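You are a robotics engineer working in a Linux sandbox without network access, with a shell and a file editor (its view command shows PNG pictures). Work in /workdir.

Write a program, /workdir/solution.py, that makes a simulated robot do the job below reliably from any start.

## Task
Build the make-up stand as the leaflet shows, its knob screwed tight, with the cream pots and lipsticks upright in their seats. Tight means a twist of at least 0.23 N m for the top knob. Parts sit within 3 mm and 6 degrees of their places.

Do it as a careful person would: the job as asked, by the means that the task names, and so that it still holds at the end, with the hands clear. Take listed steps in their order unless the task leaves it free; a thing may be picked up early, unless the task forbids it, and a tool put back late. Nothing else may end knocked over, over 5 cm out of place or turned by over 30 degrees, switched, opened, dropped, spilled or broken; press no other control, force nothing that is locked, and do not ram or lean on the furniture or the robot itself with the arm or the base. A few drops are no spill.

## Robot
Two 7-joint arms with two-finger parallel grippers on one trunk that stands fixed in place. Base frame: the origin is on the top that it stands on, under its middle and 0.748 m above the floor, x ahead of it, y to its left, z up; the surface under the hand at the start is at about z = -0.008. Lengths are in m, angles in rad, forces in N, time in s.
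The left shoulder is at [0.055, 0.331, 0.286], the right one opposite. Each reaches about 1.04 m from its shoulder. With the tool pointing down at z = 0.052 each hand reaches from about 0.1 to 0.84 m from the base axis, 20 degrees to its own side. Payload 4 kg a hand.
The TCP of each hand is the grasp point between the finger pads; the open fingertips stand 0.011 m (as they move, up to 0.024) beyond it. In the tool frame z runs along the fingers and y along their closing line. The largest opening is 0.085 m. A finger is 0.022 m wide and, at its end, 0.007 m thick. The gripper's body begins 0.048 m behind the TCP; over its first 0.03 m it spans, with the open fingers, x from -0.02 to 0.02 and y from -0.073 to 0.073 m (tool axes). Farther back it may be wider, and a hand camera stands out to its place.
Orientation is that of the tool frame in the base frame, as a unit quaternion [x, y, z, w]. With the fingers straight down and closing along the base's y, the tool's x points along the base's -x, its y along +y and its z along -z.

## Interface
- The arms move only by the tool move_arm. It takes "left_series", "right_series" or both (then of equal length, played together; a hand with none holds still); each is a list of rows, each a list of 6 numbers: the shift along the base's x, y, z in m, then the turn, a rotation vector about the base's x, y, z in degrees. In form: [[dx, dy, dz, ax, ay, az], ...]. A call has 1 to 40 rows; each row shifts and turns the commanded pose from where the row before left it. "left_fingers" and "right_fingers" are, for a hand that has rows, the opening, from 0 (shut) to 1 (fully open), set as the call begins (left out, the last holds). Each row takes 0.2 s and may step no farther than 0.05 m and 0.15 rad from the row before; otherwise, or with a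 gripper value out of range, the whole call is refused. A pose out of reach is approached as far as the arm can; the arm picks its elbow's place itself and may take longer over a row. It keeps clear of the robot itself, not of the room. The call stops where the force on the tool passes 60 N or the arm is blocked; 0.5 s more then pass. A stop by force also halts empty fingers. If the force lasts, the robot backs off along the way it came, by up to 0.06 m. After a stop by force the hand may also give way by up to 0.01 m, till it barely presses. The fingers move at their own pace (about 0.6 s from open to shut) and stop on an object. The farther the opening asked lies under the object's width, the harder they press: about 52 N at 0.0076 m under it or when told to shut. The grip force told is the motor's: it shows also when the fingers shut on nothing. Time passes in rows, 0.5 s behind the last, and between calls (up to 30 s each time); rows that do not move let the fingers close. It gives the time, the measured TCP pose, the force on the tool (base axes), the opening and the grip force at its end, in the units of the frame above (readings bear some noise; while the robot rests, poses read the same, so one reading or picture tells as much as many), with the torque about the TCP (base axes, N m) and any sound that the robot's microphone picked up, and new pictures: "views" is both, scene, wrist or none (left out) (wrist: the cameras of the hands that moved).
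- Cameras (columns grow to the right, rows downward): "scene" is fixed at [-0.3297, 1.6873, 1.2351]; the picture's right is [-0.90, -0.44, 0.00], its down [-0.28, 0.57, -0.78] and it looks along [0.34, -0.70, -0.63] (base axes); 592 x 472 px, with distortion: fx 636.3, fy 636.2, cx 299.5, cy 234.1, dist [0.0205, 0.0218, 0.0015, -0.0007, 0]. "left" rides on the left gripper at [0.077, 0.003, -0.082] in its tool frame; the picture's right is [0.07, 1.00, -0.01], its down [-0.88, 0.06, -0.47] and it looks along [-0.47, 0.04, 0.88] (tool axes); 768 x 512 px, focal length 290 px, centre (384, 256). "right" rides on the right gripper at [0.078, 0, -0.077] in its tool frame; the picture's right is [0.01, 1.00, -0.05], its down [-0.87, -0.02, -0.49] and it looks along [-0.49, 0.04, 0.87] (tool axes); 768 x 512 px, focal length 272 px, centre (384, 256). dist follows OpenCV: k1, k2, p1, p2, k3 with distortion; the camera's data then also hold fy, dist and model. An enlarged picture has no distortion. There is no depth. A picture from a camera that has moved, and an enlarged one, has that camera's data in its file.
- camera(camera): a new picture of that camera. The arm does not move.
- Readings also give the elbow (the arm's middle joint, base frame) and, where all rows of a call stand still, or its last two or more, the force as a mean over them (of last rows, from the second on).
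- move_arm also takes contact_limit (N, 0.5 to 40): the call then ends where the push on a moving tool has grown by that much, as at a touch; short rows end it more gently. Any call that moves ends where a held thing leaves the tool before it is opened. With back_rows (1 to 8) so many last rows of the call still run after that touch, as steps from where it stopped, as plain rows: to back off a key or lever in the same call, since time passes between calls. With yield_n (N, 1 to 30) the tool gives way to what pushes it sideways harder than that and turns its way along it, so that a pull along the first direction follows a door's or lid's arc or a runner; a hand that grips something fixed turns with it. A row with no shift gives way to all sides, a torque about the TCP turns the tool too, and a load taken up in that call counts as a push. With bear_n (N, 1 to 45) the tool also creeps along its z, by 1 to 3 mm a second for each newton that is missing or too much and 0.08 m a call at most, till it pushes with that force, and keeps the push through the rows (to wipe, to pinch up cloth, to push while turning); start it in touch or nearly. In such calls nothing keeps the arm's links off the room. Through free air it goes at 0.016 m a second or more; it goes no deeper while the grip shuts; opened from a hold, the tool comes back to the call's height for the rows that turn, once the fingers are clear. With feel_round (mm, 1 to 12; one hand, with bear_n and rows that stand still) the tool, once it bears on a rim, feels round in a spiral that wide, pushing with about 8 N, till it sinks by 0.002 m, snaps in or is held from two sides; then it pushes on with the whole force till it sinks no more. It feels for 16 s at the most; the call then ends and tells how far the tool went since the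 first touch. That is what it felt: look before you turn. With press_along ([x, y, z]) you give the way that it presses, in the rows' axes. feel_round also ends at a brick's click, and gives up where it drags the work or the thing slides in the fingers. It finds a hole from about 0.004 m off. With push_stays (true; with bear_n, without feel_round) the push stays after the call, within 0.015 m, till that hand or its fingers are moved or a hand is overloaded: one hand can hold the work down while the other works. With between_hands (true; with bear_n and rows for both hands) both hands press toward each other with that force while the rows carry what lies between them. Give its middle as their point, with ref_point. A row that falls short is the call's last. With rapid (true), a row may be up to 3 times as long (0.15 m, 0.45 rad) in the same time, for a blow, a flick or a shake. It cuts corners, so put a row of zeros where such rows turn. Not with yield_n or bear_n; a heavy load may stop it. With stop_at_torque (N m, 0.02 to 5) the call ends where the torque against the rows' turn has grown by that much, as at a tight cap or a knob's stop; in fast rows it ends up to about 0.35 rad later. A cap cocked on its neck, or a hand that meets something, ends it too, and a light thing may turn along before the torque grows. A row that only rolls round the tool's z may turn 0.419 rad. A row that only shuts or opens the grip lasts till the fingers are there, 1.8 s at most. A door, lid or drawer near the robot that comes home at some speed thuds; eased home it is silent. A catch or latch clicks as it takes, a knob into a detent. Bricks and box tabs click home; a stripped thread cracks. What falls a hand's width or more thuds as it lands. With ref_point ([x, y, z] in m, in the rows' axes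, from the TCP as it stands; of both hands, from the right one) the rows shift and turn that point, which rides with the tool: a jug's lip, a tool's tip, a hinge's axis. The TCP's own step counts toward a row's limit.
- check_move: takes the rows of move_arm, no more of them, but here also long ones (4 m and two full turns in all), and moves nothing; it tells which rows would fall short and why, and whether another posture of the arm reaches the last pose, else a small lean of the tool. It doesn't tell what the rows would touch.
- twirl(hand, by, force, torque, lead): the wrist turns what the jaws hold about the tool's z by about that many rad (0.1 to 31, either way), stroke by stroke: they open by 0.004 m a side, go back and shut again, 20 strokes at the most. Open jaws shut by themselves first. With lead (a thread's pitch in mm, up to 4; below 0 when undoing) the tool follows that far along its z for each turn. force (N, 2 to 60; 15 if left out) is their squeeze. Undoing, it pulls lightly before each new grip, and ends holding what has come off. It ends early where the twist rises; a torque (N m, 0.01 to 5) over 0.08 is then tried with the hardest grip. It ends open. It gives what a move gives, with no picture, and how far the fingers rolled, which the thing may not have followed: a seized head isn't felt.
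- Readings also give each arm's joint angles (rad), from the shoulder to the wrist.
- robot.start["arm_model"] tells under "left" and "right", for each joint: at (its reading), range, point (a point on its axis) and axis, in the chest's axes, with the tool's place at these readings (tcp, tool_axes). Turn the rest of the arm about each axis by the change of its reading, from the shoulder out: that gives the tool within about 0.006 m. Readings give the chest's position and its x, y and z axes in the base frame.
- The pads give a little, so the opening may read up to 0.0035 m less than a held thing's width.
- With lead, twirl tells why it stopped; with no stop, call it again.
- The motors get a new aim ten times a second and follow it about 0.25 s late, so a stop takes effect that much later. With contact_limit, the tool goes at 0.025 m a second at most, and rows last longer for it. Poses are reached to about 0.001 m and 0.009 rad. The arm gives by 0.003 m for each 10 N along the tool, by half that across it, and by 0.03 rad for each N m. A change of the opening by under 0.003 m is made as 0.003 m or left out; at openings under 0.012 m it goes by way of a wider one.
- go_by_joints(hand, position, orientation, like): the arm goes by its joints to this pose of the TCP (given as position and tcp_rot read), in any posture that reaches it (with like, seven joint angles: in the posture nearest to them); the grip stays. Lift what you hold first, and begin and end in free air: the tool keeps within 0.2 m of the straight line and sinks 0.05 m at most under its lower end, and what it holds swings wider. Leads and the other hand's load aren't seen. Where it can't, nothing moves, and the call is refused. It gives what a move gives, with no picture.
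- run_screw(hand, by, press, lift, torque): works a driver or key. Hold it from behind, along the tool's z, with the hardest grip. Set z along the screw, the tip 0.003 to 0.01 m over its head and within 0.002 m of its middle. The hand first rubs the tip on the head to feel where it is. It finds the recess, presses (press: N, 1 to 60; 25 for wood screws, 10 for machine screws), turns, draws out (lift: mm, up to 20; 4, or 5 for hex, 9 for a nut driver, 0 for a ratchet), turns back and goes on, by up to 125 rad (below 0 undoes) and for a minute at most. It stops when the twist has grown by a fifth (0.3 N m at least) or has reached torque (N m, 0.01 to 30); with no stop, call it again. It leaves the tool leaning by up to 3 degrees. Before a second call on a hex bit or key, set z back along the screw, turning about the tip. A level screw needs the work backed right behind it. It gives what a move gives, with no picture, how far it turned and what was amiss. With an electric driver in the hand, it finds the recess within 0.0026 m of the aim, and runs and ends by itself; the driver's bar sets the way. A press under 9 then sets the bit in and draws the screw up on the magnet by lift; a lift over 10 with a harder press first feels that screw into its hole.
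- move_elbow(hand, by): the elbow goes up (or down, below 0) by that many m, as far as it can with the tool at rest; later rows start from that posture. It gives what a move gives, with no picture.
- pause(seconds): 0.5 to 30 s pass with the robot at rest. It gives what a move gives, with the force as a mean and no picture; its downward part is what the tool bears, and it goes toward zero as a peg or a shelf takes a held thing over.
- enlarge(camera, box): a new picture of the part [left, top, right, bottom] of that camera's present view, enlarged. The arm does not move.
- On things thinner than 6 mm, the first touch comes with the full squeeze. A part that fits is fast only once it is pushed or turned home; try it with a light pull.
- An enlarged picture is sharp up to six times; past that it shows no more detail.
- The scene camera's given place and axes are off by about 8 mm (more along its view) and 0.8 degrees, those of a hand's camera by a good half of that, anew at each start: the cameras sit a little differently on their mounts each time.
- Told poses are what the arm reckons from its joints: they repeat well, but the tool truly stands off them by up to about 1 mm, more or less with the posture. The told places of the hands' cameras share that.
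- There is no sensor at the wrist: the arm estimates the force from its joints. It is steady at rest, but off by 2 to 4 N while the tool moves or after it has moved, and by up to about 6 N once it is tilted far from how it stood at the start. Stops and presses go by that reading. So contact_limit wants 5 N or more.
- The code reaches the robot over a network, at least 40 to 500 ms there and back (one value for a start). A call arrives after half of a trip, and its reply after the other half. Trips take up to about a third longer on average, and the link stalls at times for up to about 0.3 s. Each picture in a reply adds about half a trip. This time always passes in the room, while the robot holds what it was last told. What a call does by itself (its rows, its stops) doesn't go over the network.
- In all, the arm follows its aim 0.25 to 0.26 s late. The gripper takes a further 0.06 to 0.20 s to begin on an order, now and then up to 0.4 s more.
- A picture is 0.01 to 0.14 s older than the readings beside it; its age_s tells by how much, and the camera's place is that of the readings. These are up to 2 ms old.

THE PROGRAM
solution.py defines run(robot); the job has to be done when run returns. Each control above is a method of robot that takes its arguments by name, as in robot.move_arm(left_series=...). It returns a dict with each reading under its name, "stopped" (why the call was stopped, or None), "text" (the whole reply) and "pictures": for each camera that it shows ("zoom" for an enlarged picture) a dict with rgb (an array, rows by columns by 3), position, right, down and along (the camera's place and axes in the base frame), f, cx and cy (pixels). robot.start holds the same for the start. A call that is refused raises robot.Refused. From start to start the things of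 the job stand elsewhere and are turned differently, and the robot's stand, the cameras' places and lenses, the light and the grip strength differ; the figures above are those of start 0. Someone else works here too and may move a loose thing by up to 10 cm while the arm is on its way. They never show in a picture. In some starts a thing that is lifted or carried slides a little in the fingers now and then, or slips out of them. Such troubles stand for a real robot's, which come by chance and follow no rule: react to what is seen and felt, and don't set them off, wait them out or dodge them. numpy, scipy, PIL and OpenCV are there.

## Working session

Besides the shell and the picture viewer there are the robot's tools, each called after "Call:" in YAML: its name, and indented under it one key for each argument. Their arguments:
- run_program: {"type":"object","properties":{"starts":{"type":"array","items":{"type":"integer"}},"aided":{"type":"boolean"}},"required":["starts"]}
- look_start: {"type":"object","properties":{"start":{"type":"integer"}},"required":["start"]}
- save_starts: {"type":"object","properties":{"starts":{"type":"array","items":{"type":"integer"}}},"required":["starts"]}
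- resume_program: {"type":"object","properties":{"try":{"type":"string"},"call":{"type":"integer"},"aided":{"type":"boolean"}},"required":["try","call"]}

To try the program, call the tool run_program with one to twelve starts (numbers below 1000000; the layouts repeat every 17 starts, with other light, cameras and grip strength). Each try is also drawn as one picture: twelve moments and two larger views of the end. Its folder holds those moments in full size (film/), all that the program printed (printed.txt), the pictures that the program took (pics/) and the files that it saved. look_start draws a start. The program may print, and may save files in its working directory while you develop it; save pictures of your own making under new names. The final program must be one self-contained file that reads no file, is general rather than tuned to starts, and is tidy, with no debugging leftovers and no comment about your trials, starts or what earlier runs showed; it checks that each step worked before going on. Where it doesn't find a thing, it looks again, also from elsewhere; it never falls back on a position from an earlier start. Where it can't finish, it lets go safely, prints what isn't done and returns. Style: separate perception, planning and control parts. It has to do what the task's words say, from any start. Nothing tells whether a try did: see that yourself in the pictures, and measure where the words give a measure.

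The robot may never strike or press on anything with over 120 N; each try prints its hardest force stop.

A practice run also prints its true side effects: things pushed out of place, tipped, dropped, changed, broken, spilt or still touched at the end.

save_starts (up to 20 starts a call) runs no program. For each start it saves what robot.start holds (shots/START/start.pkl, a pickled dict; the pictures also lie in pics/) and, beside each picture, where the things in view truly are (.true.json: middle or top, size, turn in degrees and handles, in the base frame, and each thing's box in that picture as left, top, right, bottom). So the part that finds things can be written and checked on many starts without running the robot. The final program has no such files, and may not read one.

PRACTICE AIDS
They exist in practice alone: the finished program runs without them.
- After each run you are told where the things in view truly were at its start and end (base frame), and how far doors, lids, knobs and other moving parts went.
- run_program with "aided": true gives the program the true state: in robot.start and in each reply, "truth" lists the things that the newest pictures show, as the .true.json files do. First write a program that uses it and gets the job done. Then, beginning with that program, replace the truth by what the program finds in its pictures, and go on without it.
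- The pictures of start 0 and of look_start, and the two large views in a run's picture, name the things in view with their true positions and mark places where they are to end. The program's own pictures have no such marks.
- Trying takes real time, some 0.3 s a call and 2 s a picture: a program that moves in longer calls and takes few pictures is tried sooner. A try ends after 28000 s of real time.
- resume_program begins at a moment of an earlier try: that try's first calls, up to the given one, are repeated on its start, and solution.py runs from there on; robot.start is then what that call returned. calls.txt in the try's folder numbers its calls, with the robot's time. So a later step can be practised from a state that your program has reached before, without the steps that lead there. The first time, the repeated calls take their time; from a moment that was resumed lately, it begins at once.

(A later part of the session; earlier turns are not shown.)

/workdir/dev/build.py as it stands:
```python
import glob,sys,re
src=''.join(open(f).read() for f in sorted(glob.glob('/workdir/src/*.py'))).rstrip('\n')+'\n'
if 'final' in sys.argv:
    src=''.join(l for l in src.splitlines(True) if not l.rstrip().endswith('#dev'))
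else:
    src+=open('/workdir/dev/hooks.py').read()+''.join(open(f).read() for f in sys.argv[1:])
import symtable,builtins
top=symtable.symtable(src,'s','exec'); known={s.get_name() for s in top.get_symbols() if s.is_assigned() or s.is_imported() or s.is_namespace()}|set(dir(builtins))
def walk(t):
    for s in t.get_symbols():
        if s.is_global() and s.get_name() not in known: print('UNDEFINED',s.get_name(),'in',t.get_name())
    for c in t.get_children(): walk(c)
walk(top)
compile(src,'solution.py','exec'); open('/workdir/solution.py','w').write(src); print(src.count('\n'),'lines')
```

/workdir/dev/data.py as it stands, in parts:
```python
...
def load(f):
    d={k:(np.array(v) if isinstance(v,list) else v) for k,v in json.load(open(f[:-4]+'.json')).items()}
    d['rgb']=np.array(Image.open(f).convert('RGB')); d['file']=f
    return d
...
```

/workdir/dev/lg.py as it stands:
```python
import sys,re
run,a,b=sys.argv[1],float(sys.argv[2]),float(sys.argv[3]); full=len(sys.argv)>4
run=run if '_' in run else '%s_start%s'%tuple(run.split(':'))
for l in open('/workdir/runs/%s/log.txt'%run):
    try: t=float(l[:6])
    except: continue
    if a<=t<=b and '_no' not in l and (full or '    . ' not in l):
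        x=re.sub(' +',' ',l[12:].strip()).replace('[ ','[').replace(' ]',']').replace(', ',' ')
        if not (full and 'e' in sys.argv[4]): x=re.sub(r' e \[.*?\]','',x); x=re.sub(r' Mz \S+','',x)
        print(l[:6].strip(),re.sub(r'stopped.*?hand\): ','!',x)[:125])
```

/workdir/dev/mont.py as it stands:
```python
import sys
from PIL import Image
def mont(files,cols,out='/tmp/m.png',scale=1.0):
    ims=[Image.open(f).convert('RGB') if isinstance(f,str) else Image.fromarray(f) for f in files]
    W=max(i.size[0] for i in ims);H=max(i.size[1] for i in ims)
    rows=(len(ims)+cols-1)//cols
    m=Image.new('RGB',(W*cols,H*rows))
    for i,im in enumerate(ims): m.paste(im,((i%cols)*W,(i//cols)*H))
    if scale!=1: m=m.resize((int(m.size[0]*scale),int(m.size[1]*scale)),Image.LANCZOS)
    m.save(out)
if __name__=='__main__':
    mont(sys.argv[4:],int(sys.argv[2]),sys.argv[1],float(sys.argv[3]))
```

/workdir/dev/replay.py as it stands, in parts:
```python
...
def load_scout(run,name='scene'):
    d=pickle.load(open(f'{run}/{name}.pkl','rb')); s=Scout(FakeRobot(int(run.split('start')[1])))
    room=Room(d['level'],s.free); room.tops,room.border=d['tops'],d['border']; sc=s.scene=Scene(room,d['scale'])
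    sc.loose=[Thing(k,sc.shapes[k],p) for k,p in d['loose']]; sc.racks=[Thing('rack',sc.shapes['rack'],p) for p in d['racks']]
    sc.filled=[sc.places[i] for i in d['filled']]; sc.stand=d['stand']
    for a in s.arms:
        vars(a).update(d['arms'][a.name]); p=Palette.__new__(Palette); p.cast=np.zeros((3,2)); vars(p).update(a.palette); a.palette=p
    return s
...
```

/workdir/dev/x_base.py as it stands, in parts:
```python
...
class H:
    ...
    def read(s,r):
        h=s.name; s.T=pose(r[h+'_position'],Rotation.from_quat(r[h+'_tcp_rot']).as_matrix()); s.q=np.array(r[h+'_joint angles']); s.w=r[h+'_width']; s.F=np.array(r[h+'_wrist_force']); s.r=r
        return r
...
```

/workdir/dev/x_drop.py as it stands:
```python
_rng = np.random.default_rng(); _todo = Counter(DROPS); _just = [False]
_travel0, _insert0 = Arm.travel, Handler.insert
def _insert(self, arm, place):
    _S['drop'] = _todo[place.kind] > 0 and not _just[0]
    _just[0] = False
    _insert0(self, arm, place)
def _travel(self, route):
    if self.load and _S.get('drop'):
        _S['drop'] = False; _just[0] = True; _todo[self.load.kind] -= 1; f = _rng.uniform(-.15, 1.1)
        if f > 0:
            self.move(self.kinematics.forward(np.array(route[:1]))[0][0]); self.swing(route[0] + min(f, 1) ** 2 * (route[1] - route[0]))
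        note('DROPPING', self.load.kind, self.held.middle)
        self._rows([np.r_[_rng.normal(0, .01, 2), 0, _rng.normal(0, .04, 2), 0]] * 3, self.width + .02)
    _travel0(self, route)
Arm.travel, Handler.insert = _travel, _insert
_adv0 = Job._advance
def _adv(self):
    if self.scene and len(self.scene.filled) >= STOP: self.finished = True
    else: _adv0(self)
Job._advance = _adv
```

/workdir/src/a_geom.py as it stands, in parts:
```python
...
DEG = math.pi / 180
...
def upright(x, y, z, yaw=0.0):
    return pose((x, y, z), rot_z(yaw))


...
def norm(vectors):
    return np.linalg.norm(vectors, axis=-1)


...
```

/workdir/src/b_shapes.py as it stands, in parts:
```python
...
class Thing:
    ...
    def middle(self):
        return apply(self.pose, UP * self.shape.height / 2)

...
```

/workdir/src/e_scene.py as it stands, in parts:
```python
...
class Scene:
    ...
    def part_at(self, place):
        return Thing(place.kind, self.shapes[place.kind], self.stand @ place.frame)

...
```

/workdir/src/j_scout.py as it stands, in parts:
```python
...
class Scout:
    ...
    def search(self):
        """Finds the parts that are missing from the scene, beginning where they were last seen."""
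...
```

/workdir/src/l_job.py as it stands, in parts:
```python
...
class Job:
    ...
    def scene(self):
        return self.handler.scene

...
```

View /tmp/m.png

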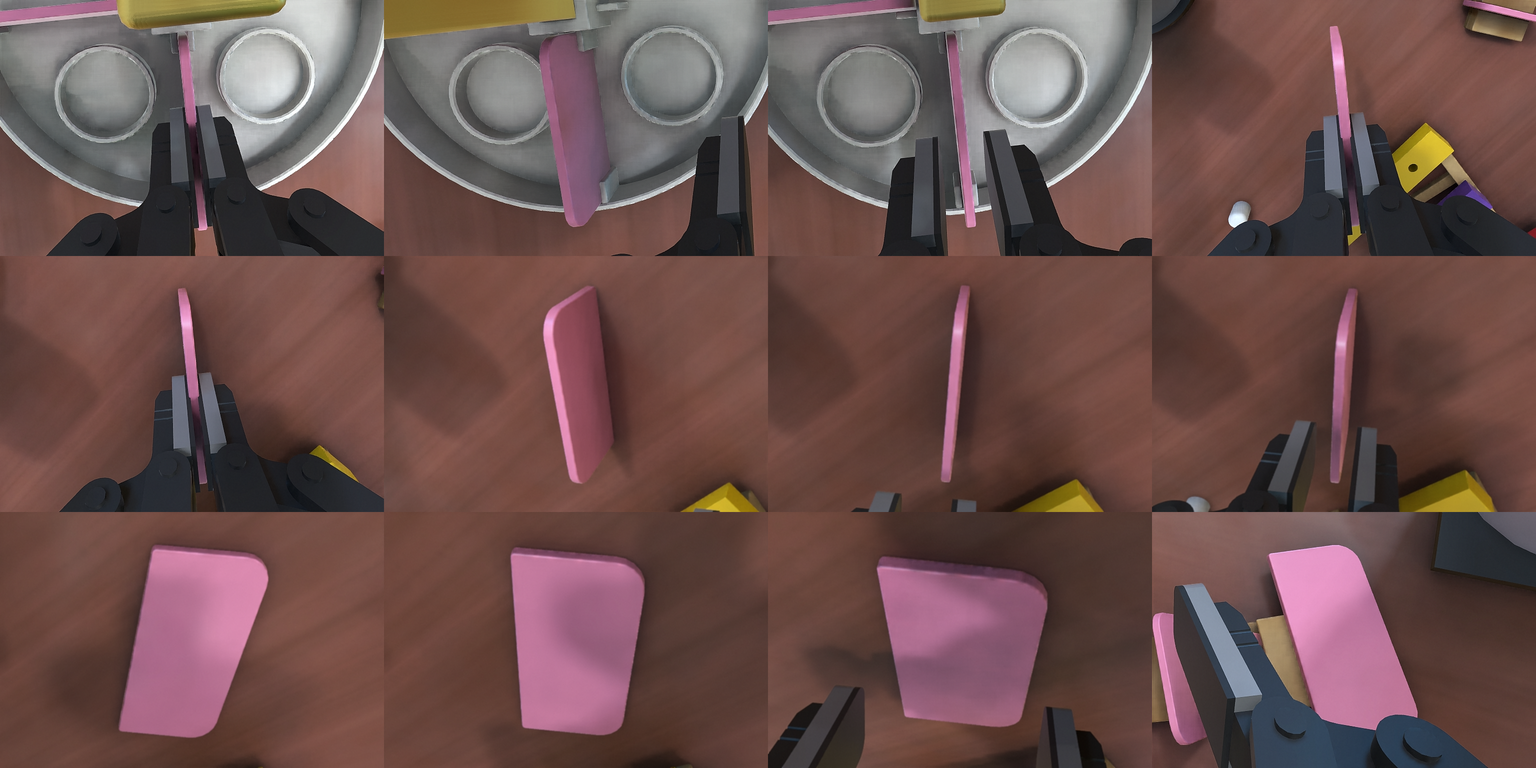

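```bash
cd /workdir/runs/035_start229/pics && python /workdir/dev/mont.py /tmp/m.png 4 0.5 548_zoom.png 550_zoom.png 561_zoom.png 563_zoom.png 573_zoom.png 575_zoom.png 585_zoom.png 587_zoom.png; grep -n "rack" /workdir/src/b_shapes.py; awk '$4=="enlarge"||$4=="camera"' ../calls.txt > /tmp/a.txt; ls *.png | grep -v "^000" | sort -n > /tmp/b.txt; paste /tmp/a.txt /tmp/b.txt | awk '$2>700 && $2<900' | awk '{printf "%s@%s=%s ", $1,$2,$5}'
```

```text
180:            "rack": Shape("table", 2, [Solid((23 * u, 24 * u), 0, 16 * u)])}
432@700.7=477_left.png 433@700.9=478_zoom.png 435@704.8=481_left.png 436@704.9=482_zoom.png 438@710.4=484_left.png 439@710.5=485_zoom.png 441@713.4=487_left.png 442@713.5=488_zoom.png 445@721.9=491_left.png 446@722.0=492_zoom.png 448@724.8=494_left.png 449@724.9=495_zoom.png 457@745.3=504_right.png 459@747.2=506_zoom.png 461@749.0=508_zoom.png 463@750.4=510_zoom.png 472@766.7=519_right.png 474@769.8=521_right.png 475@770.0=522_zoom.png 476@771.1=523_zoom.png 478@774.8=525_right.png 479@774.9=526_zoom.png 489@795.5=537_left.png 490@795.6=538_zoom.png 496@808.2=544_left.png 498@809.3=546_zoom.png 500@810.6=548_zoom.png 502@812.9=550_zoom.png 508@822.1=556_left.png 510@823.2=558_zoom.png 512@824.5=561_zoom.png 514@826.9=563_zoom.png 520@836.1=569_left.png 522@837.5=571_zoom.png 524@838.8=573_zoom.png 526@840.3=575_zoom.png 534@851.6=583_left.png 536@852.7=585_zoom.png 538@854.1=587_zoom.png 542@867.6=591_left.png 543@867.7=592_zoom.png 545@870.7=595_left.png 546@870.8=596_zoom.png 548@881.0=598_left.png 549@881.1=599_zoom.png 551@883.3=601_left.png 552@883.4=602_zoom.png 
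```

View /tmp/m.png

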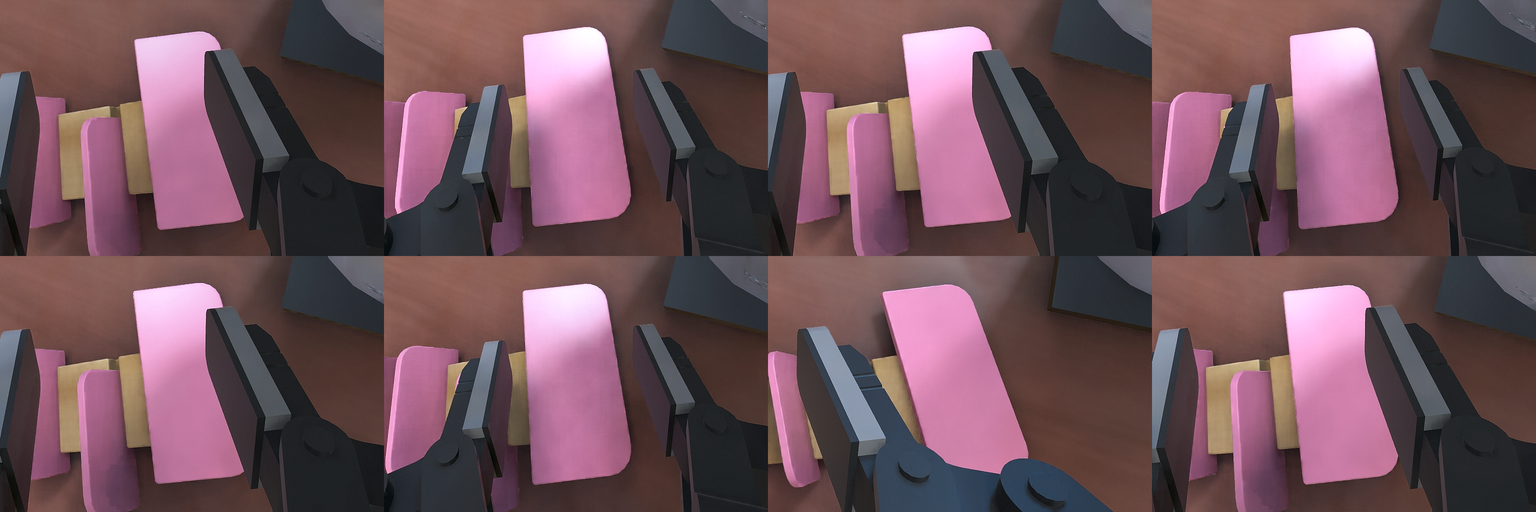

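```bash
cd /workdir/dev && cat > tmp.py <<'E'
from replay import *
d=pickle.load(open('/workdir/runs/036_start229/scene.pkl','rb')); s=load_scout('/workdir/runs/036_start229'); sc=s.scene
d['stand']=sc.stand=upright(.359,.319,d['level'],90*DEG)
d['filled']=[0,1]+[i for i in range(2,6) if sc.part_at(sc.places[i]).middle[0]>.33]
L=[]
for k,p in d['loose']:
    if k in('foot','large tier','long divider'): continue
    if k=='pot' and norm(p[:2,3]-[.261,.322])<.02: print('moved pot?'); 
    L.append((k,p)); print(k,p[:3,3].round(3),end='; ')
d['loose']=L; d['last']=[('long divider',upright(.17,.22,.1,0))]
pickle.dump(d,open('/workdir/runs/035_start229/made.pkl','wb')); print(d['filled'])
E
python tmp.py; cd ..; sed -n 464,473p runs/035_start229/calls.txt; echo "RESUME=('035_start229','made'); DROPS={}; STOP=6; MOST=30" > /tmp/cfg.py; python dev/build.py /tmp/cfg.py dev/x_job.py dev/x_drop.py dev/x_resume.py
```

```text
sleeve [ 0.358  0.523 -0.007]; short divider [ 0.175  0.226 -0.003]; small tier [ 0.454  0.146 -0.007]; pot [ 0.183  0.527 -0.007]; knob [ 0.252  0.635 -0.007]; lipstick [ 0.276  0.53  -0.007]; lipstick [ 0.565  0.441 -0.007]; moved pot?
pot [ 0.261  0.322 -0.007]; short divider [ 0.191  0.193 -0.003]; pot [ 0.547  0.342 -0.007]; short divider [ 0.22   0.137 -0.002]; pot [ 0.144  0.69  -0.007]; short divider [ 0.204  0.168 -0.002]; lipstick [ 0.21   0.478 -0.007]; lipstick [ 0.154  0.41  -0.007]; [0, 1, 2, 4, 5]
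464 751.3 s move_arm
465 752.1 s move_arm
466 753.0 s move_arm
467 754.4 s move_arm
468 759.3 s move_arm
469 761.9 s go_by_joints
470 765.7 s go_by_joints
471 766.7 s move_arm
472 766.7 s camera
473 769.7 s go_by_joints
2863 lines
```

```bash
cd /workdir/dev && sed -i "s/print('moved pot?'); /p=upright(.43,.539,d['level'],0)/" tmp.py && python tmp.py >/dev/null; cd ..; python dev/build.py /tmp/cfg.py dev/x_job.py dev/x_drop.py dev/x_resume.py
```

```text
2863 lines
```

Call:
resume_program:
  try: "035_start229"
  call: 469
  aided: true

```text
start 229: the program ran to its end; ended at 1263 s after 289 calls; force stops 0; side effects: none; picture: runs/039_start229/film.png
truly, at the start (base frame, m): stand foot middle [0.412, 0.388, 0.073], turned 119.0 degrees; large tier middle [0.527, 0.75, 0.008], turned -86.0 degrees; small tier middle [0.454, 0.146, 0.008], turned -120.0 degrees; square sleeve middle [0.358, 0.521, 0.029], turned 101.0 degrees; long divider middle [0.279, 0.837, 0.018], turned 33.0 degrees; long divider middle [0.297, 0.808, 0.018], turned 33.0 degrees; long divider middle [0.316, 0.78, 0.018], turned 33.0 degrees; long divider middle [0.335, 0.751, 0.018], turned 33.0 degrees; short divider middle [0.175, 0.226, 0.014], turned 27.0 degrees; short divider middle [0.191, 0.196, 0.014], turned 27.0 degrees; short divider middle [0.206, 0.165, 0.014], turned 27.0 degrees; short divider middle [0.221, 0.135, 0.014], turned 27.0 degrees; cream pot middle [0.183, 0.526, 0.012], turned -38.0 degrees; lipstick middle [0.154, 0.409, 0.028], turned 19.0 degrees; cream pot middle [0.261, 0.322, 0.012], turned -106.0 degrees; lipstick middle [0.21, 0.477, 0.028], turned -4.0 degrees
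truly, at the end (base frame, m): stand foot middle [0.359, 0.319, 0.073], turned 90.0 degrees; large tier middle [0.359, 0.318, 0.025], turned 180.0 degrees; small tier middle [0.454, 0.146, 0.008], turned -120.0 degrees; square sleeve middle [0.364, 0.526, 0.004], turned 117.0 degrees; long divider middle [0.359, 0.371, 0.034], turned -90.0 degrees; long divider middle [0.412, 0.628, -0.005], turned 179.0 degrees; long divider middle [0.359, 0.266, 0.034], turned -90.0 degrees; long divider middle [0.411, 0.318, 0.034], turned 0.0 degrees; short divider middle [0.189, 0.229, 0.014], turned 27.0 degrees; short divider middle [0.192, 0.193, 0.014], turned 27.0 degrees; short divider middle [0.207, 0.164, 0.014], turned 27.0 degrees; short divider middle [0.222, 0.133, 0.014], turned 27.0 degrees; cream pot middle [0.183, 0.526, 0.012], turned -38.0 degrees; lipstick middle [0.154, 0.409, 0.028], turned 19.0 degrees; cream pot middle [0.431, 0.54, 0.012], turned -69.0 degrees; lipstick middle [0.21, 0.477, 0.028], turned -4.0 degrees
Trying again: the long divider slipped out of the fingers.
Trying again: the long divider slipped out of the fingers.
Trying again: the long divider slipped out of the fingers.
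Trying again: the long divider needs another grip than it seemed to.
Trying again: a long divider is no longer where it was.
Trying again: the long divider is no longer where it was.
Not done: 1 x long divider, 4 x pot, 1 x sleeve, 1 x small tier, 4 x short divider, 1 x knob, 4 x lipstick, tightening the knob
t 1263 cpu 53 rss 337
```

```bash
cd /workdir && python dev/lg.py 039:229 0 1300 | grep -v search | cut -c1-135 | head -80; grep -B7 "TROUBLE the long divider slipped" runs/039_start229/log.txt | cut -c1-175 | sed 's/  */ /g'
```

```text
769.3 FIT 001 stand large tier q 0.89 w 0.84 n 1728 [-0.1 0.3 1.3 0.1 0.1 -0.2]
769.3 FIT 002 stand post q 0.98 w 0.95 n 109 [0. 0.1 0. 0. 0. 0.1]
787.7 found long divider [0.154 0.254 0.001] yaw -153 tilt 100.9 [np.float64(0.72)]
807.2 SHOVE right long divider [0.016 0.058 0.] [-0.016 0.005 0.037]
836.3 found long divider [0.152 0.255 -0.004] yaw -153 tilt 96.6 [np.float64(0.88)]
858.5 SHOVE right long divider [0. 0.06 0.] [-0.01 0.005 0.039]
897.3 found long divider [0.153 0.311 -0.005] yaw -153 tilt 93.0 [np.float64(0.76)]
897.3 PICK left long divider [0.153 0.311 -0.005] cost 5.7 lean 90
922.2 FIT 003 find long divider q 0.90 w 0.51 n 535 [-0.6 -0.8 0.9 -4.4 -2.7 -0.1]
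924.2 FIT 004 find long divider q 0.95 w 0.65 n 358 [0.2 -0.1 0.5 -0. 0. 0.1]
928.0 SET DOWN left long divider [0.356 0.616 0.032]
931.3 TROUBLE the long divider slipped out of the fingers
937.2 FIT 005 stand large tier q 0.89 w 0.85 n 1712 [1. -0.2 -0.2 -0.1 -0. -0.2]
937.2 FIT 006 stand post q 0.97 w 0.92 n 114 [-0. -0. 0. 0. 0. 0.]
952.2 found long divider [0.303 0.551 -0.006] yaw -57 tilt 94.4 [np.float64(0.81)]
960.4 SHOVE left long divider [0.016 0.058 0.] [-0.016 0. 0.038]
978.4 found long divider [0.317 0.605 -0.005] yaw 123 tilt 87.1 [np.float64(0.88)]
978.4 PICK left long divider [0.317 0.605 -0.005] cost 3.0 lean 90
992.7 FIT 007 find long divider q 0.93 w 0.62 n 673 [-0.1 -0.3 -0.2 0.3 -0.1 0.]
994.9 FIT 008 find long divider q 0.99 w 0.94 n 220 [0.6 -0.9 0.3 -0. 0. -0.]
998.8 SET DOWN left long divider [0.4 0.65 0.032]
1004.2 TROUBLE the long divider slipped out of the fingers
1014.0 FIT 009 stand large tier q 0.88 w 0.86 n 1733 [-0.4 -0.4 -0.1 -0.1 -0.3 -0.3]
1014.0 FIT 010 stand post q 0.96 w 0.88 n 114 [0.6 -0.1 0. 0. 0. 0.]
1028.3 found long divider [0.106 0.858 -0.003] yaw -59 tilt 91.9 [np.float64(0.88)]
1028.3 PICK left long divider [0.106 0.858 -0.005] cost 2.6 lean 90
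1044.7 FIT 011 find long divider q 0.87 w 0.29 n 652 [0.2 -1. 1.6 0.9 -0.7 -0.2]
1047.2 FIT 012 find long divider q 1.00 w 0.99 n 252 [-0.4 -0. -0.1 0. -0. 0.2]
1051.3 SET DOWN left long divider [0.37 0.68 0.032]
1053.4 REFUSED [-1.411 0.401 -0.218 1.815 0.761 0.742 1.72] [-1.46 0.38 -0.102 1.99 1.305 -0.193 0.514] the left arm refused to move
1055.9 REFUSED [-1.417 0.391 -0.136 1.906 1.039 0.264 1.111] [-1.46 0.38 -0.102 1.99 1.305 -0.193 0.514] the left arm refused to mov
1059.3 REFUSED [-1.46 0.38 -0.102 1.99 1.305 -0.193 0.514] [-1.508 0.359 0.013 2.165 1.85 -1.127 -0.692] the left arm refused to mov
1064.5 TROUBLE the long divider slipped out of the fingers
1077.2 FIT 013 stand large tier q 0.85 w 0.81 n 1747 [0. -0.2 0.1 -0.1 -0.2 -0.3]
1077.2 FIT 014 stand post q 0.94 w 0.87 n 114 [0.4 0. 0. 0. 0. -0.]
1094.0 found long divider [0.489 0.656 -0.003] yaw -35 tilt 95.9 [np.float64(0.88)]
1094.0 PICK left long divider [0.489 0.656 -0.005] cost 4.8 lean 90
1114.7 FIT 015 find long divider q 0.95 w 0.87 n 511 [0.4 -0.3 1.2 -4.5 3.4 -0.1]
1115.9 FIT 016 find long divider q 1.00 w 1.00 n 358 [-0.3 0.4 0.7 0. -0. 0.1]
1120.0 SET DOWN left long divider [0.42 0.66 0.032]
1126.8 REFUSED [-0.867 0.548 -0.011 1.67 -1.36 0.545 0.847] [-0.639 0.399 -0.065 1.811 -1.792 -0.196 -0.499] the left arm refused to
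1139.3 FIT 017 held long divider q 1.00 w 1.00 n 280 [0. 1. -0.6 -0.8 0. -0.2]
1142.9 FIT 018 held long divider q 0.99 w 0.99 n 280 [0. 0.1 0.2 0. 0. -0.2]
1145.1 PICK left long divider [0.4 0.661 0.033] cost 2.7 lean 30
1167.6 FIT 019 find long divider q 0.65 w 0.07 n 290 [-10.5 8.1 -3.7 0.8 162.5 -3.1]
1167.6 TROUBLE the long divider needs another grip than it seemed to
1167.6 PICK left long divider [0.389 0.669 0.029] cost 5.8 lean 40
1182.8 TROUBLE a long divider is no longer where it was
1188.5 found long divider [0.4 0.705 -0.004] yaw -90 tilt 92.4 [np.float64(0.88)]
1188.5 PICK left long divider [0.4 0.705 -0.005] cost 3.6 lean 90
1200.0 FIT 021 find long divider q 0.99 w 0.67 n 710 [0.1 -1. 0.5 -0.1 0.7 -0.1]
1202.3 FIT 022 find long divider q 1.00 w 0.99 n 253 [-0.2 0.3 -0.2 -0. 0. 0.1]
1207.2 SET DOWN left long divider [0.37 0.65 0.032]
1209.2 REFUSED [-0.739 0.382 -0.235 1.847 0.778 0.804 1.576] [-1.128 0.344 -0.121 2.051 1.305 -0.15 0.456] the left arm refused to m
1211.7 REFUSED [-0.913 0.362 -0.149 1.953 1.035 0.309 1.022] [-1.128 0.344 -0.121 2.051 1.305 -0.15 0.456] the left arm refused to m
1214.9 REFUSED [-1.128 0.344 -0.121 2.051 1.305 -0.15 0.456] [-1.516 0.306 -0.007 2.254 1.832 -1.104 -0.664] the left arm refused to
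1221.7 FIT 023 held long divider q 0.99 w 0.97 n 200 [-0. -0.7 -0.6 0. 0.3 0.4]
1224.7 FIT 024 held long divider q 1.00 w 0.98 n 201 [0.4 0. -0.6 0. 0.1 0.]
1227.3 PICK left long divider [0.37 0.63 0.033] cost 5.2 lean 50
1250.2 FIT 025 find long divider q 0.17 w 0.02 n 706 [2.7 -1.7 0.6 0.3 -0.4 -0.1]
1250.2 TROUBLE the long divider is no longer where it was
1262.7 END False
 924.2 14.9 FIT 004 find long divider q 0.95 w 0.65 n 358 [ 0.2 -0.1 0.5 -0. 0. 0.1]
 925.1 14.9 . l [162.4 316.1 22.6] e [-0.3 0.5 -0.3] F [1.0, -0.3, -0.8] w 48.0 g 0.1 Mz 0.04 
 925.9 14.9 . l [163.1 315.6 17. ] e [0.3 0.4 0.3] F [1.1, 0.3, -1.1] w 48.0 g 0.1 Mz 0.16 
 926.9 14.9 . l [163.1 315.5 17.1] e [0.3 0.3 0.4] F [1.0, 0.5, -1.4] w 39.7 g 32.1 Mz 0.18 
 928.0 14.9 . l [162.8 316.1 57.3] e [0. 0.9 0.6] F [0.4, 0.6, -2.2] w 39.7 g 32.6 Mz -0.03 
 928.0 14.9 SET DOWN left long divider [0.356 0.616 0.032]
 931.3 15.0 . l [162.4 315.3 376.7] e [-0.4 0.1 0. ] F [1.9, 1.5, -0.9] w 30.7 g 0.0 Mz 0.07 stopped in row 13 (left hand): the held thing left the tool; the commanded 
 931.3 15.0 TROUBLE the long divider slipped out of the fingers
--
 995.9 24.5 . l [312. 611.6 23.5] e [-0.2 -0. -0.5] F [-1.7, -2.1, -0.6] w 48.0 g 0.1 Mz 0.25 
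 996.6 24.6 . l [312. 612.2 18. ] e [-0.3 0.3 -0.3] F [-2.3, -1.8, -0.1] w 48.0 g 0.1 Mz 0.29 
 997.6 24.6 . l [312. 612.5 18.2] e [-0.3 0.6 -0.1] F [-1.6, -2.1, -0.8] w 39.7 g 32.2 Mz 0.25 
 998.8 24.6 . l [312.1 612.4 58.5] e [-0.2 0.5 0.2] F [0.7, -0.5, -1.6] w 39.7 g 32.6 Mz -0.17 
 998.8 24.6 SET DOWN left long divider [0.4 0.65 0.032]
1001.8 24.7 . l [311.8 612.5 338.1] e [-0.5 0.6 -0.2] F [-1.5, -0.4, -0.6] w 39.7 g 31.6 Mz 0.05 
1004.2 24.7 . l [191.1 741.3 242.5] e [ 58.6 -94.1 -5.1] F [0.4, -0.7, -1.3] w 30.7 g 0.1 Mz -0.02 stopped (left hand): the held thing left the tool; the commanded pose i
1004.2 24.7 TROUBLE the long divider slipped out of the fingers
--
1055.9 34.4 . l [159.5 915.4 235.9] e [-0.1 0.4 -1.4] F [0.2, -0.2, -2.5] w 39.7 g 32.2 Mz 0.16 
1055.9 34.4 REFUSED [-1.417 0.391 -0.136 1.906 1.039 0.264 1.111] [-1.46 0.38 -0.102 1.99 1.305 -0.193 0.514] the left arm refused to move: it found no way there;
1057.6 34.4 . l [198.9 919.4 243.7] e [0.3 0.7 0.4] F [-1.2, -3.1, -2.0] w 39.7 g 32.6 Mz 0.02 
1059.3 34.4 . l [240.9 902.3 247.7] e [ 0.2 0.2 -0.5] F [-0.6, 0.3, -1.7] w 39.7 g 32.4 Mz 0.02 
1059.3 34.4 REFUSED [-1.46 0.38 -0.102 1.99 1.305 -0.193 0.514] [-1.508 0.359 0.013 2.165 1.85 -1.127 -0.692] the left arm refused to move: it found no way there;
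1062.4 34.4 . l [315.2 809.6 250.8] e [ 0.4 0.4 -0.6] F [-1.1, -1.2, -2.8] w 39.7 g 32.6 Mz 0.07 
1064.5 34.4 . l [343.9 703.4 261.4] e [-2.7 43.7 -7.9] F [-0.3, -0.4, -2.5] w 30.7 g 0.0 Mz 0.06 stopped (left hand): the held thing left the tool; the commanded pose is n
1064.5 34.4 TROUBLE the long divider slipped out of the fingers
```

```bash
cd /workdir/dev && cat > slipstat.py <<'E'
import glob,re,os
from collections import Counter
N=Counter();S=Counter()
for run in sorted(glob.glob('/workdir/runs/0[2-9]*')):
    if not os.path.exists(run+'/log.txt'): continue
    L=open(run+'/log.txt').read().split('\n')
    if any('DROPPING' in l for l in L): continue
    seq=[];cur=None
    for i,l in enumerate(L):
        m=re.search(r'PICK (\w+) ([a-z ]+) \[.*lean (\d+)',l)
        if m: cur=dict(k=m[2]+('E' if int(m[3])>55 else ''),t=None,slip=None,slid=0)
        if cur and re.search('INSERT|SET DOWN',l) and cur['t'] is None: cur['t']=float(l[:6]); seq.append(cur)
        if cur and 'SLID' in l: cur['slid']=1
        if cur and 'slipped' in l:
            if cur['t'] is None: cur['t']=float(l[:6]); seq.append(cur)
            cur['slip']=float(l[:6])-cur['t']
    if any(c['slip'] is not None for c in seq):
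        print(run[-12:],' '.join(''.join(w[0] for w in c['k'].split())+(c['k'][1] if ' ' not in c['k'] else '')+('E' if c['k'][-1]=='E' else '')+('~' if c['slid'] else '')+('!%.0f'%c['slip'] if c['slip'] is not None else '') for c in seq))
        for c in seq: N[c['k']]+=1; S[c['k']]+=c['slip'] is not None
print({k:(S[k],N[k]) for k in N})
E
python slipstat.py
```

```text
024_start203 li fo lt ld ld ld ld po po po po sl st sd sd sd!0 sd!5 sd sd
024_start204 li fo lt ld ld ld!3 ld
024_start205 sl po!16 fo lt ld ld ld ld po!16
026_start215 lt ld ld ld ld po po po po sl st sd!0 sd!3 sd sd sd
026_start219 po lt ld!2 ld ld ld ld po po po po sl st sd sd sd sd kn
s/028_start3 ld ld ld ldE!2 ldE ldE ld
/031_start24 po fo lt~ ld ld ld ld po!11 po po po
/031_start26 lt ld ld ld ld po po po po sl st sd sd!0 sd sd sd!5 sdE!6 sdE!3 sdE sd kn li li~ li
/032_start26 lt~ ld ld ld!4 ld
/033_start26 lt~ ld ld ld ld po po po po sl st sd sd sd sd kn li!2 li li li liE
/034_start43 lt ld ld ld ld po po po po sl st~ sd!2 sd sd sd sd kn li li li li
/034_start44 lt ld ld ld ld po~ po po po sl st sd!2 sd sd sd!0 sd sdE
/034_start45 lt ld ld ld ld po po po po sl st!3 st sd sd sd sd kn li li li li
/034_start48 lt~ ld ld ld ld po po po po sl st sd!5 sd sd sd sdE sd kn~ li li li li
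036_start229 fo!2 lt~ ld!0 ld ld ld ld po po po po sl st sd sd sd sd kn li li li li
039_start229 ldE!3 ldE!5 ldE!13 ldE ldE
{'lipstick': (1, 25), 'foot': (1, 5), 'large tier': (0, 14), 'long divider': (4, 62), 'pot': (3, 48), 'sleeve': (0, 11), 'small tier': (1, 11), 'short divider': (10, 48), 'knob': (0, 7), 'long dividerE': (4, 8), 'short dividerE': (2, 5), 'lipstickE': (0, 1)}
```

```bash
cd /workdir && cat dev/slides.py | head -30; python dev/slides.py 2>&1 | tail -25 | cut -c1-150; grep -h "slid \(short\|long\) div" runs/03[1-9]*/log.txt | cut -c1-120 | sed 's/  */ /g' | head -20
```

```text
import sys,re,glob
for run in sorted(glob.glob('/workdir/runs/%s_*'%sys.argv[1])):
    try: L=open(run+'/log.txt').read().split('\n')
    except: continue
    k=9; out=[]; tries={}
    for l in L:
        x=re.sub(' +',' ',l[12:].strip())
        if x.startswith('PICK'): k=0; n=0
        if x.startswith('FIT') and ' held ' in x: k+=1; st=x
        if x.startswith('FIT') and ' slid ' in x and k<=2:
            v=[float(a) for a in re.search(r'\[(.*?)\]',x).group(1).split()]
            if max(map(abs,v[:3]))>1.6 or max(map(abs,v[3:]))>2.5: out.append('   %s %d %s | was %s'%(l[:6],k,x[4:],re.search(r'q \S+ w \S+',st).group(0)))
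        if x.startswith('DOWN'): n+=1
        if x.startswith('LEFT') or 'does not go' in x: kd=x.split(' off')[0][5:] if x[0]=='L' else 'X'; tries.setdefault(''.join(w[:2] for w in kd.split()),[]).append(n)
    print(run[-3:],' '.join('%s:%s'%(k,','.join(map(str,v))) for k,v in tries.items())); print(*out,sep='\n',end='\n' if out else '')
Traceback (most recent call last):
  File "/workdir/dev/slides.py", line 2, in <module>
    for run in sorted(glob.glob('/workdir/runs/%s_*'%sys.argv[1])):
                                                     ~~~~~~~~^^^
IndexError: list index out of range
 422.8 65.2 FIT 040 slid long divider q 0.99 w 0.98 n 344 [1.5 0.7 0.2 0.1 0.4 0. ]
 733.5 116.4 FIT 096 slid short divider q 0.96 w 0.65 n 181 [-0.7 -0.1 -1.1 0.1 -0.1 0.3]
 760.6 117.6 FIT 104 slid short divider q 0.74 w 0.33 n 188 [-1.8 -1.3 0.1 -0.5 0.2 -0.1]
1141.2 165.7 FIT 141 slid short divider q 0.85 w 0.49 n 125 [-0.6 -1.5 -1.5 9.1 0.1 0.1]
 546.9 140.0 FIT 053 slid long divider q 0.98 w 0.97 n 344 [ 1.6 0. 0.2 0.7 0.5 -0. ]
 917.7 349.7 FIT 055 slid long divider q 0.98 w 0.98 n 321 [ 0.2 -1. -1.8 1.9 0.6 -0.1]
 344.4 61.7 FIT 039 slid long divider q 0.99 w 0.91 n 313 [-0.8 -0.6 -0.4 0.2 0.4 0.2]
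 809.9 95.0 FIT 108 slid short divider q 0.78 w 0.68 n 239 [-1.1 0.9 0.7 0.3 0.5 0. ]
 339.1 57.7 FIT 034 slid long divider q 0.98 w 0.79 n 294 [-0.2 0.6 0.1 0.4 0.1 0.4]
 400.8 60.8 FIT 042 slid long divider q 1.00 w 1.00 n 259 [ 0.3 -0.7 -7.7 1.3 0.2 0.1]
 418.7 56.8 FIT 039 slid long divider q 0.96 w 0.93 n 221 [-0.4 1.4 0.6 0.4 -0.4 0.2]
 903.9 84.1 FIT 110 slid short divider q 0.91 w 0.87 n 206 [-1.7 -0.2 0.5 0.2 -0.7 -0.1]
1209.9 128.8 FIT 133 slid short divider q 0.95 w 0.76 n 165 [ 0.6 0.5 -0.5 -0.5 -0. 0. ]
 445.4 68.7 FIT 046 slid long divider q 0.97 w 0.95 n 344 [ 0.9 -0.3 -4.6 -1.1 -1. -0. ]
 378.7 63.9 FIT 034 slid long divider q 0.98 w 0.96 n 316 [ 0. -0.8 -3.8 -0.6 0.9 -0.2]
1314.0 219.3 FIT 128 slid short divider q 0.91 w 0.67 n 128 [ 0.1 -0.5 -0.1 0. 0.1 0.1]
 466.2 79.5 FIT 047 slid long divider q 0.91 w 0.86 n 311 [ 0.3 0.5 2.4 0.6 -0. 0. ]
 743.8 95.5 FIT 100 slid short divider q 0.91 w 0.76 n 174 [ 2.8 1.7 -1.1 -1.6 2.8 0. ]
 813.4 90.2 FIT 099 slid short divider q 0.96 w 0.86 n 168 [-0.1 -0.7 -3.3 1.1 0.7 -0.2]
```

```bash
cd /workdir && for r in 034_start43 034_start44 034_start48 036_start229 033_start26; do grep -B5 "TROUBLE.*slipped" runs/$r/log.txt | grep " \. \|TROU" | tail -n 9 | cut -c1-150 | sed 's/  */ /g; s/ e \[[^]]*\]//'; done
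```

```text
 700.5 76.8 . r [321.7 281.1 39.2] F [-1.4, -0.7, -1.2] w 14.0 g 0.0 Mz 0.15 
 701.9 76.8 . r [321.5 280.9 38. ] F [-1.8, -0.9, -1.4] w 3.5 g 83.1 Mz 0.19 
 703.2 76.8 . r [321.9 280.8 77.9] F [0.0, -0.2, -2.0] w 3.5 g 83.0 Mz 0.15 
 704.9 76.9 . r [321.6 281.3 193.7] F [-0.5, -0.8, -1.9] w 0.0 g 70.8 Mz -0.01 stopped in row 6 (right hand): the held thing
 704.9 76.9 TROUBLE the short divider slipped out of the fingers
 788.1 74.9 . r [363.9 347.7 42.7] F [0.1, 0.6, -1.3] w 4.0 g 81.4 Mz 0.06 
 789.8 74.9 . r [364.1 347.5 81.5] F [0.6, 1.5, -1.8] w 3.6 g 82.0 Mz -0.04 
 791.9 75.2 . r [365.9 316.1 101.7] F [0.2, 1.0, -5.2] w 0.0 g 70.2 Mz 0.14 stopped (right hand): the held thing left the
 791.9 75.2 TROUBLE the short divider slipped out of the fingers
 932.2 86.6 . l [197.5 -87.5 61.9] F [1.8, 2.4, 0.8] w 14.0 g 0.0 Mz 0.58 
 933.8 86.6 . l [198.4 -86.8 42.8] F [0.3, 1.5, 0.8] w 14.0 g 0.1 Mz 0.47 
 935.3 86.6 . l [198.6 -86.5 43.2] F [1.0, 0.9, -0.2] w 4.0 g 82.1 Mz 0.39 
 937.2 86.6 . l [198.8 -86.2 82.9] F [1.9, 1.8, -1.1] w 0.0 g 69.1 Mz 0.33 stopped in row 3 (left hand): the held thing left t
 937.2 86.6 TROUBLE the short divider slipped out of the fingers
1064.0 189.4 . r [ 309.3 -356.1 45.5] F [0.3, -1.1, 0.2] w 3.6 g 33.5 Mz -0.07 
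1065.5 189.4 . r [ 308.8 -355.9 86.2] F [0.8, -0.9, -0.4] w 3.6 g 33.8 Mz -0.18 
1067.8 189.5 . r [ 309.3 -356. 246.8] F [0.1, -1.0, -0.3] w 3.6 g 33.6 Mz -0.15 
1070.3 189.5 . r [ 322.7 -226.1 249. ] F [1.0, -1.8, 0.4] w 0.0 g 30.2 Mz -0.22 stopped (right hand): the held thing left
1070.3 189.5 TROUBLE the short divider slipped out of the fingers
 252.3 61.1 . l [412.7 386.1 137.7] F [-0.5, -0.9, -2.2] w 13.1 g 36.6 Mz 0.09 
 253.6 61.1 . l [412.4 385.8 178.1] F [0.1, 0.0, -14.3] w 13.1 g 36.1 Mz 0.06 
 255.7 61.1 . l [412.8 385.6 338.7] F [-1.8, -2.1, -1.0] w 3.8 g 0.0 Mz -0.01 stopped in row 7 (left hand): the held thing left
 255.7 61.1 TROUBLE the foot slipped out of the fingers
 327.5 71.1 . l [338.7 754.6 68.8] F [-1.1, -0.4, 0.7] w 14.1 g 0.1 Mz 0.13 
 329.1 71.1 . l [339. 754.6 43.8] F [-1.8, 0.2, 0.4] w 14.1 g 0.1 Mz 0.30 
 330.2 71.1 . l [339.1 754.7 44.6] F [-1.9, 0.3, -1.2] w 3.5 g 36.4 Mz 0.27 
 331.4 71.1 . l [338.8 754.7 84.7] F [-2.0, 0.5, -2.9] w 0.0 g 32.6 Mz 0.01 stopped in row 3 (left hand): the held thing left 
 331.4 71.1 TROUBLE the long divider slipped out of the fingers
1191.0 92.3 . l [266.8 -77.8 57.5] F [0.9, 1.6, 0.7] w 27.3 g 0.1 Mz -0.02 
1192.8 92.3 . l [266.8 -77.7 57.4] F [0.9, 1.4, 0.9] w 18.5 g 45.7 Mz -0.01 
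1194.2 92.3 . l [266.8 -77.8 97.7] F [-1.2, 1.5, 0.2] w 18.5 g 45.1 Mz -0.25 
1196.1 92.4 . l [266.7 -78. 224.2] F [-0.5, 2.2, -1.7] w 4.8 g 0.2 Mz -0.24 stopped in row 6 (left hand): the held thing le
1196.1 92.4 TROUBLE the lipstick slipped out of the fingers
```

```bash
cd /workdir && wc -l src/*.py && cat src/l_job.py
```

```text
   127 src/a_geom.py
   291 src/b_shapes.py
   213 src/c_fit.py
   400 src/d_find.py
    90 src/dd_close.py
   144 src/e_scene.py
    82 src/f_kin.py
   203 src/g_space.py
   355 src/h_plan.py
   201 src/i_arm.py
   233 src/j_scout.py
   277 src/k_handler.py
   150 src/l_job.py
  2766 total
# =====================================================================================
# The job
# =====================================================================================

class Job:
    """Works through the leaflet. What comes next follows from the scene, so any step can be tried again."""

    PATIENCE = 60  # how many steps may pass without the stand growing; one that fails counts three times

    def __init__(self, robot):
        self.handler = Handler(robot)
        self.planner = self.handler.planner
        self.explored = self.sought = self.sited = self.tight = self.finished = False

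    @property
    def scene(self):
        return self.handler.scene

    def run(self):
        idle = grown = 0
        while not self.finished and idle < self.PATIENCE:
            self.planner.variety = 0.15 * max(idle - 8, 0)
            try:
                self._advance()
                size = len(self.scene.filled) + self.tight
                idle, grown = (0, size) if size > grown else (idle + 1, grown)
            except Trouble as trouble:
                idle, self.sought = idle + 3, False
                print(f"Trying again: {trouble}.")
                note("TROUBLE", trouble); keep(None, self.handler)  #dev
                if isinstance(trouble, Dropped):
                    self.scene.lose([trouble.thing])
                    self.scene.stand_sure = False
        if not self.finished:
            self._give_up()

    def _advance(self):
        handler, scene = self.handler, self.scene
        for arm in handler.arms:
            handler.back_off(arm)
        if not self.explored:
            handler.explore()
            self.explored = True
        elif len(scene.filled) == 1 and not scene.stand_sure:
            scene.lose(scene.built())
            scene.filled, self.sited = [], False
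        elif scene.missing(handler.loads) and not self.sought:
            handler.search()
            self.sought = True
        elif scene.filled and not scene.stand_sure:
            handler.find_stand()
        elif handler.loads:
            self._put_away(next(arm for arm in handler.arms if arm.load))
        elif len(scene.filled) < 2 and self._prepare_site():
            return
        elif scene.knob_place in scene.filled and not self.tight:
            handler.tighten(scene.knob_place)
            self.tight, scene.stand_sure = True, False
        elif scene.open_places():
            self._fill(scene.open_places())
        else:
            for arm in handler.arms:
                handler.rest(arm)
            self.finished = True

    def _stock(self, kind):
        if not self.scene.stock(kind):
            raise Trouble(f"a {kind} is nowhere to be seen")
        return self.scene.stock(kind)

    def _prepare_site(self):
        """Does the next thing that is needed for the foot to stand ready and clear, and tells whether there was one."""
        scene = self.scene
        if not self.sited:
            scene.stand, self.sited = self.planner.site(scene, self._stock("foot")[0]), True
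            note("SITE", scene.stand[:3, 3], yaw_of(scene.stand))  #dev
        clutter = [thing for thing in self.planner.in_the_way(scene, scene.stand) if thing in scene.loose]
        if clutter:
            self._set_aside(clutter)
        elif scene.filled and (move := self.planner.staging(scene, self.planner.shut_in(scene))):
            self._move(*move)
        elif not scene.filled:
            foot = self._stock("foot")[0]
            if foot.pose is not scene.stand:
                self.sited = False
                self._move(self.planner.transfers(scene, [foot], [scene.stand], HOVER)[0][0], scene.stand)
            scene.lose(scene.stock("foot"))
            scene.filled.append(scene.places[0])
            self.sited = True
            self.handler.find_stand()
        else:
            return False
        return True

    def _move(self, transfer, goal):
        if transfer is NO_TRANSFER:
            raise NoRoute("no hand can move the part")
        self.handler.pick(transfer)
        self.handler.set_down(transfer.arm, goal)

    def _set_aside(self, things, places=()):
        """Moves one of the things to a free spot, from which it can be taken to one of the places."""
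        scene, planner = self.scene, self.planner
        move = planner.staging(scene, things, places)
        for thing in things:
            if not move and thing.tipped and (shove := planner.shove(scene, thing)):
                self.sought = False
                return self.handler.shove(thing, *shove)
        move = move or planner.staging(scene, planner.hindrances(scene, things + [scene.part_at(place) for place in places]))
        if not move:
            self.handler.look_round(things)
            raise NoRoute(f"no hand has room to move the {things[0].kind}")
        return self._move(*move)

    def _fill(self, places):
        pairs = self.planner.pairings(self.scene, places)
        if not pairs:
            return self._set_aside(self._stock(places[0].kind), places)
        transfer, planned = pairs[0]
        self.handler.pick(transfer)
        for place in sorted(places, key=lambda place: place is not planned):
            with contextlib.suppress(NoRoute):
                return self.handler.insert(transfer.arm, place)
        raise NoRoute(f"there is no way to the place of the {planned.kind}")

    def _put_away(self, arm):
        """Frees a hand of a part that could not be built in."""
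        spots = self.planner.free_spots(self.scene, arm.load.shape.radius, arm.pose[:3, 3])
        for axes, spot in itertools.product((UPRIGHT, ON_SIDE, ON_FACE), spots):
            for goal in resting_poses(arm.load.shape, axes, spot):
                with contextlib.suppress(NoRoute):
                    return self.handler.set_down(arm, goal)
        raise NoRoute(f"there is no room to put the {arm.load.kind} down")

    def _give_up(self):
        for arm in self.handler.arms:
            with contextlib.suppress(Trouble):
                self.handler.back_off(arm)
                if arm.load:
                    arm.feel(raised(arm.pose, self.scene.room.level - arm.held.corners[:, 2].min()))
                    self.handler.release(arm)
        for arm in self.handler.arms:
            with contextlib.suppress(Trouble):
                self.handler.rest(arm)
        undone = Counter(place.kind for place in self.scene.places if place not in self.scene.filled)
        print("Not done:", ", ".join([f"{count} x {kind}" for kind, count in undone.items()] + ["tightening the knob"] * (not self.tight)))


def run(robot):
    Job(robot).run()
```

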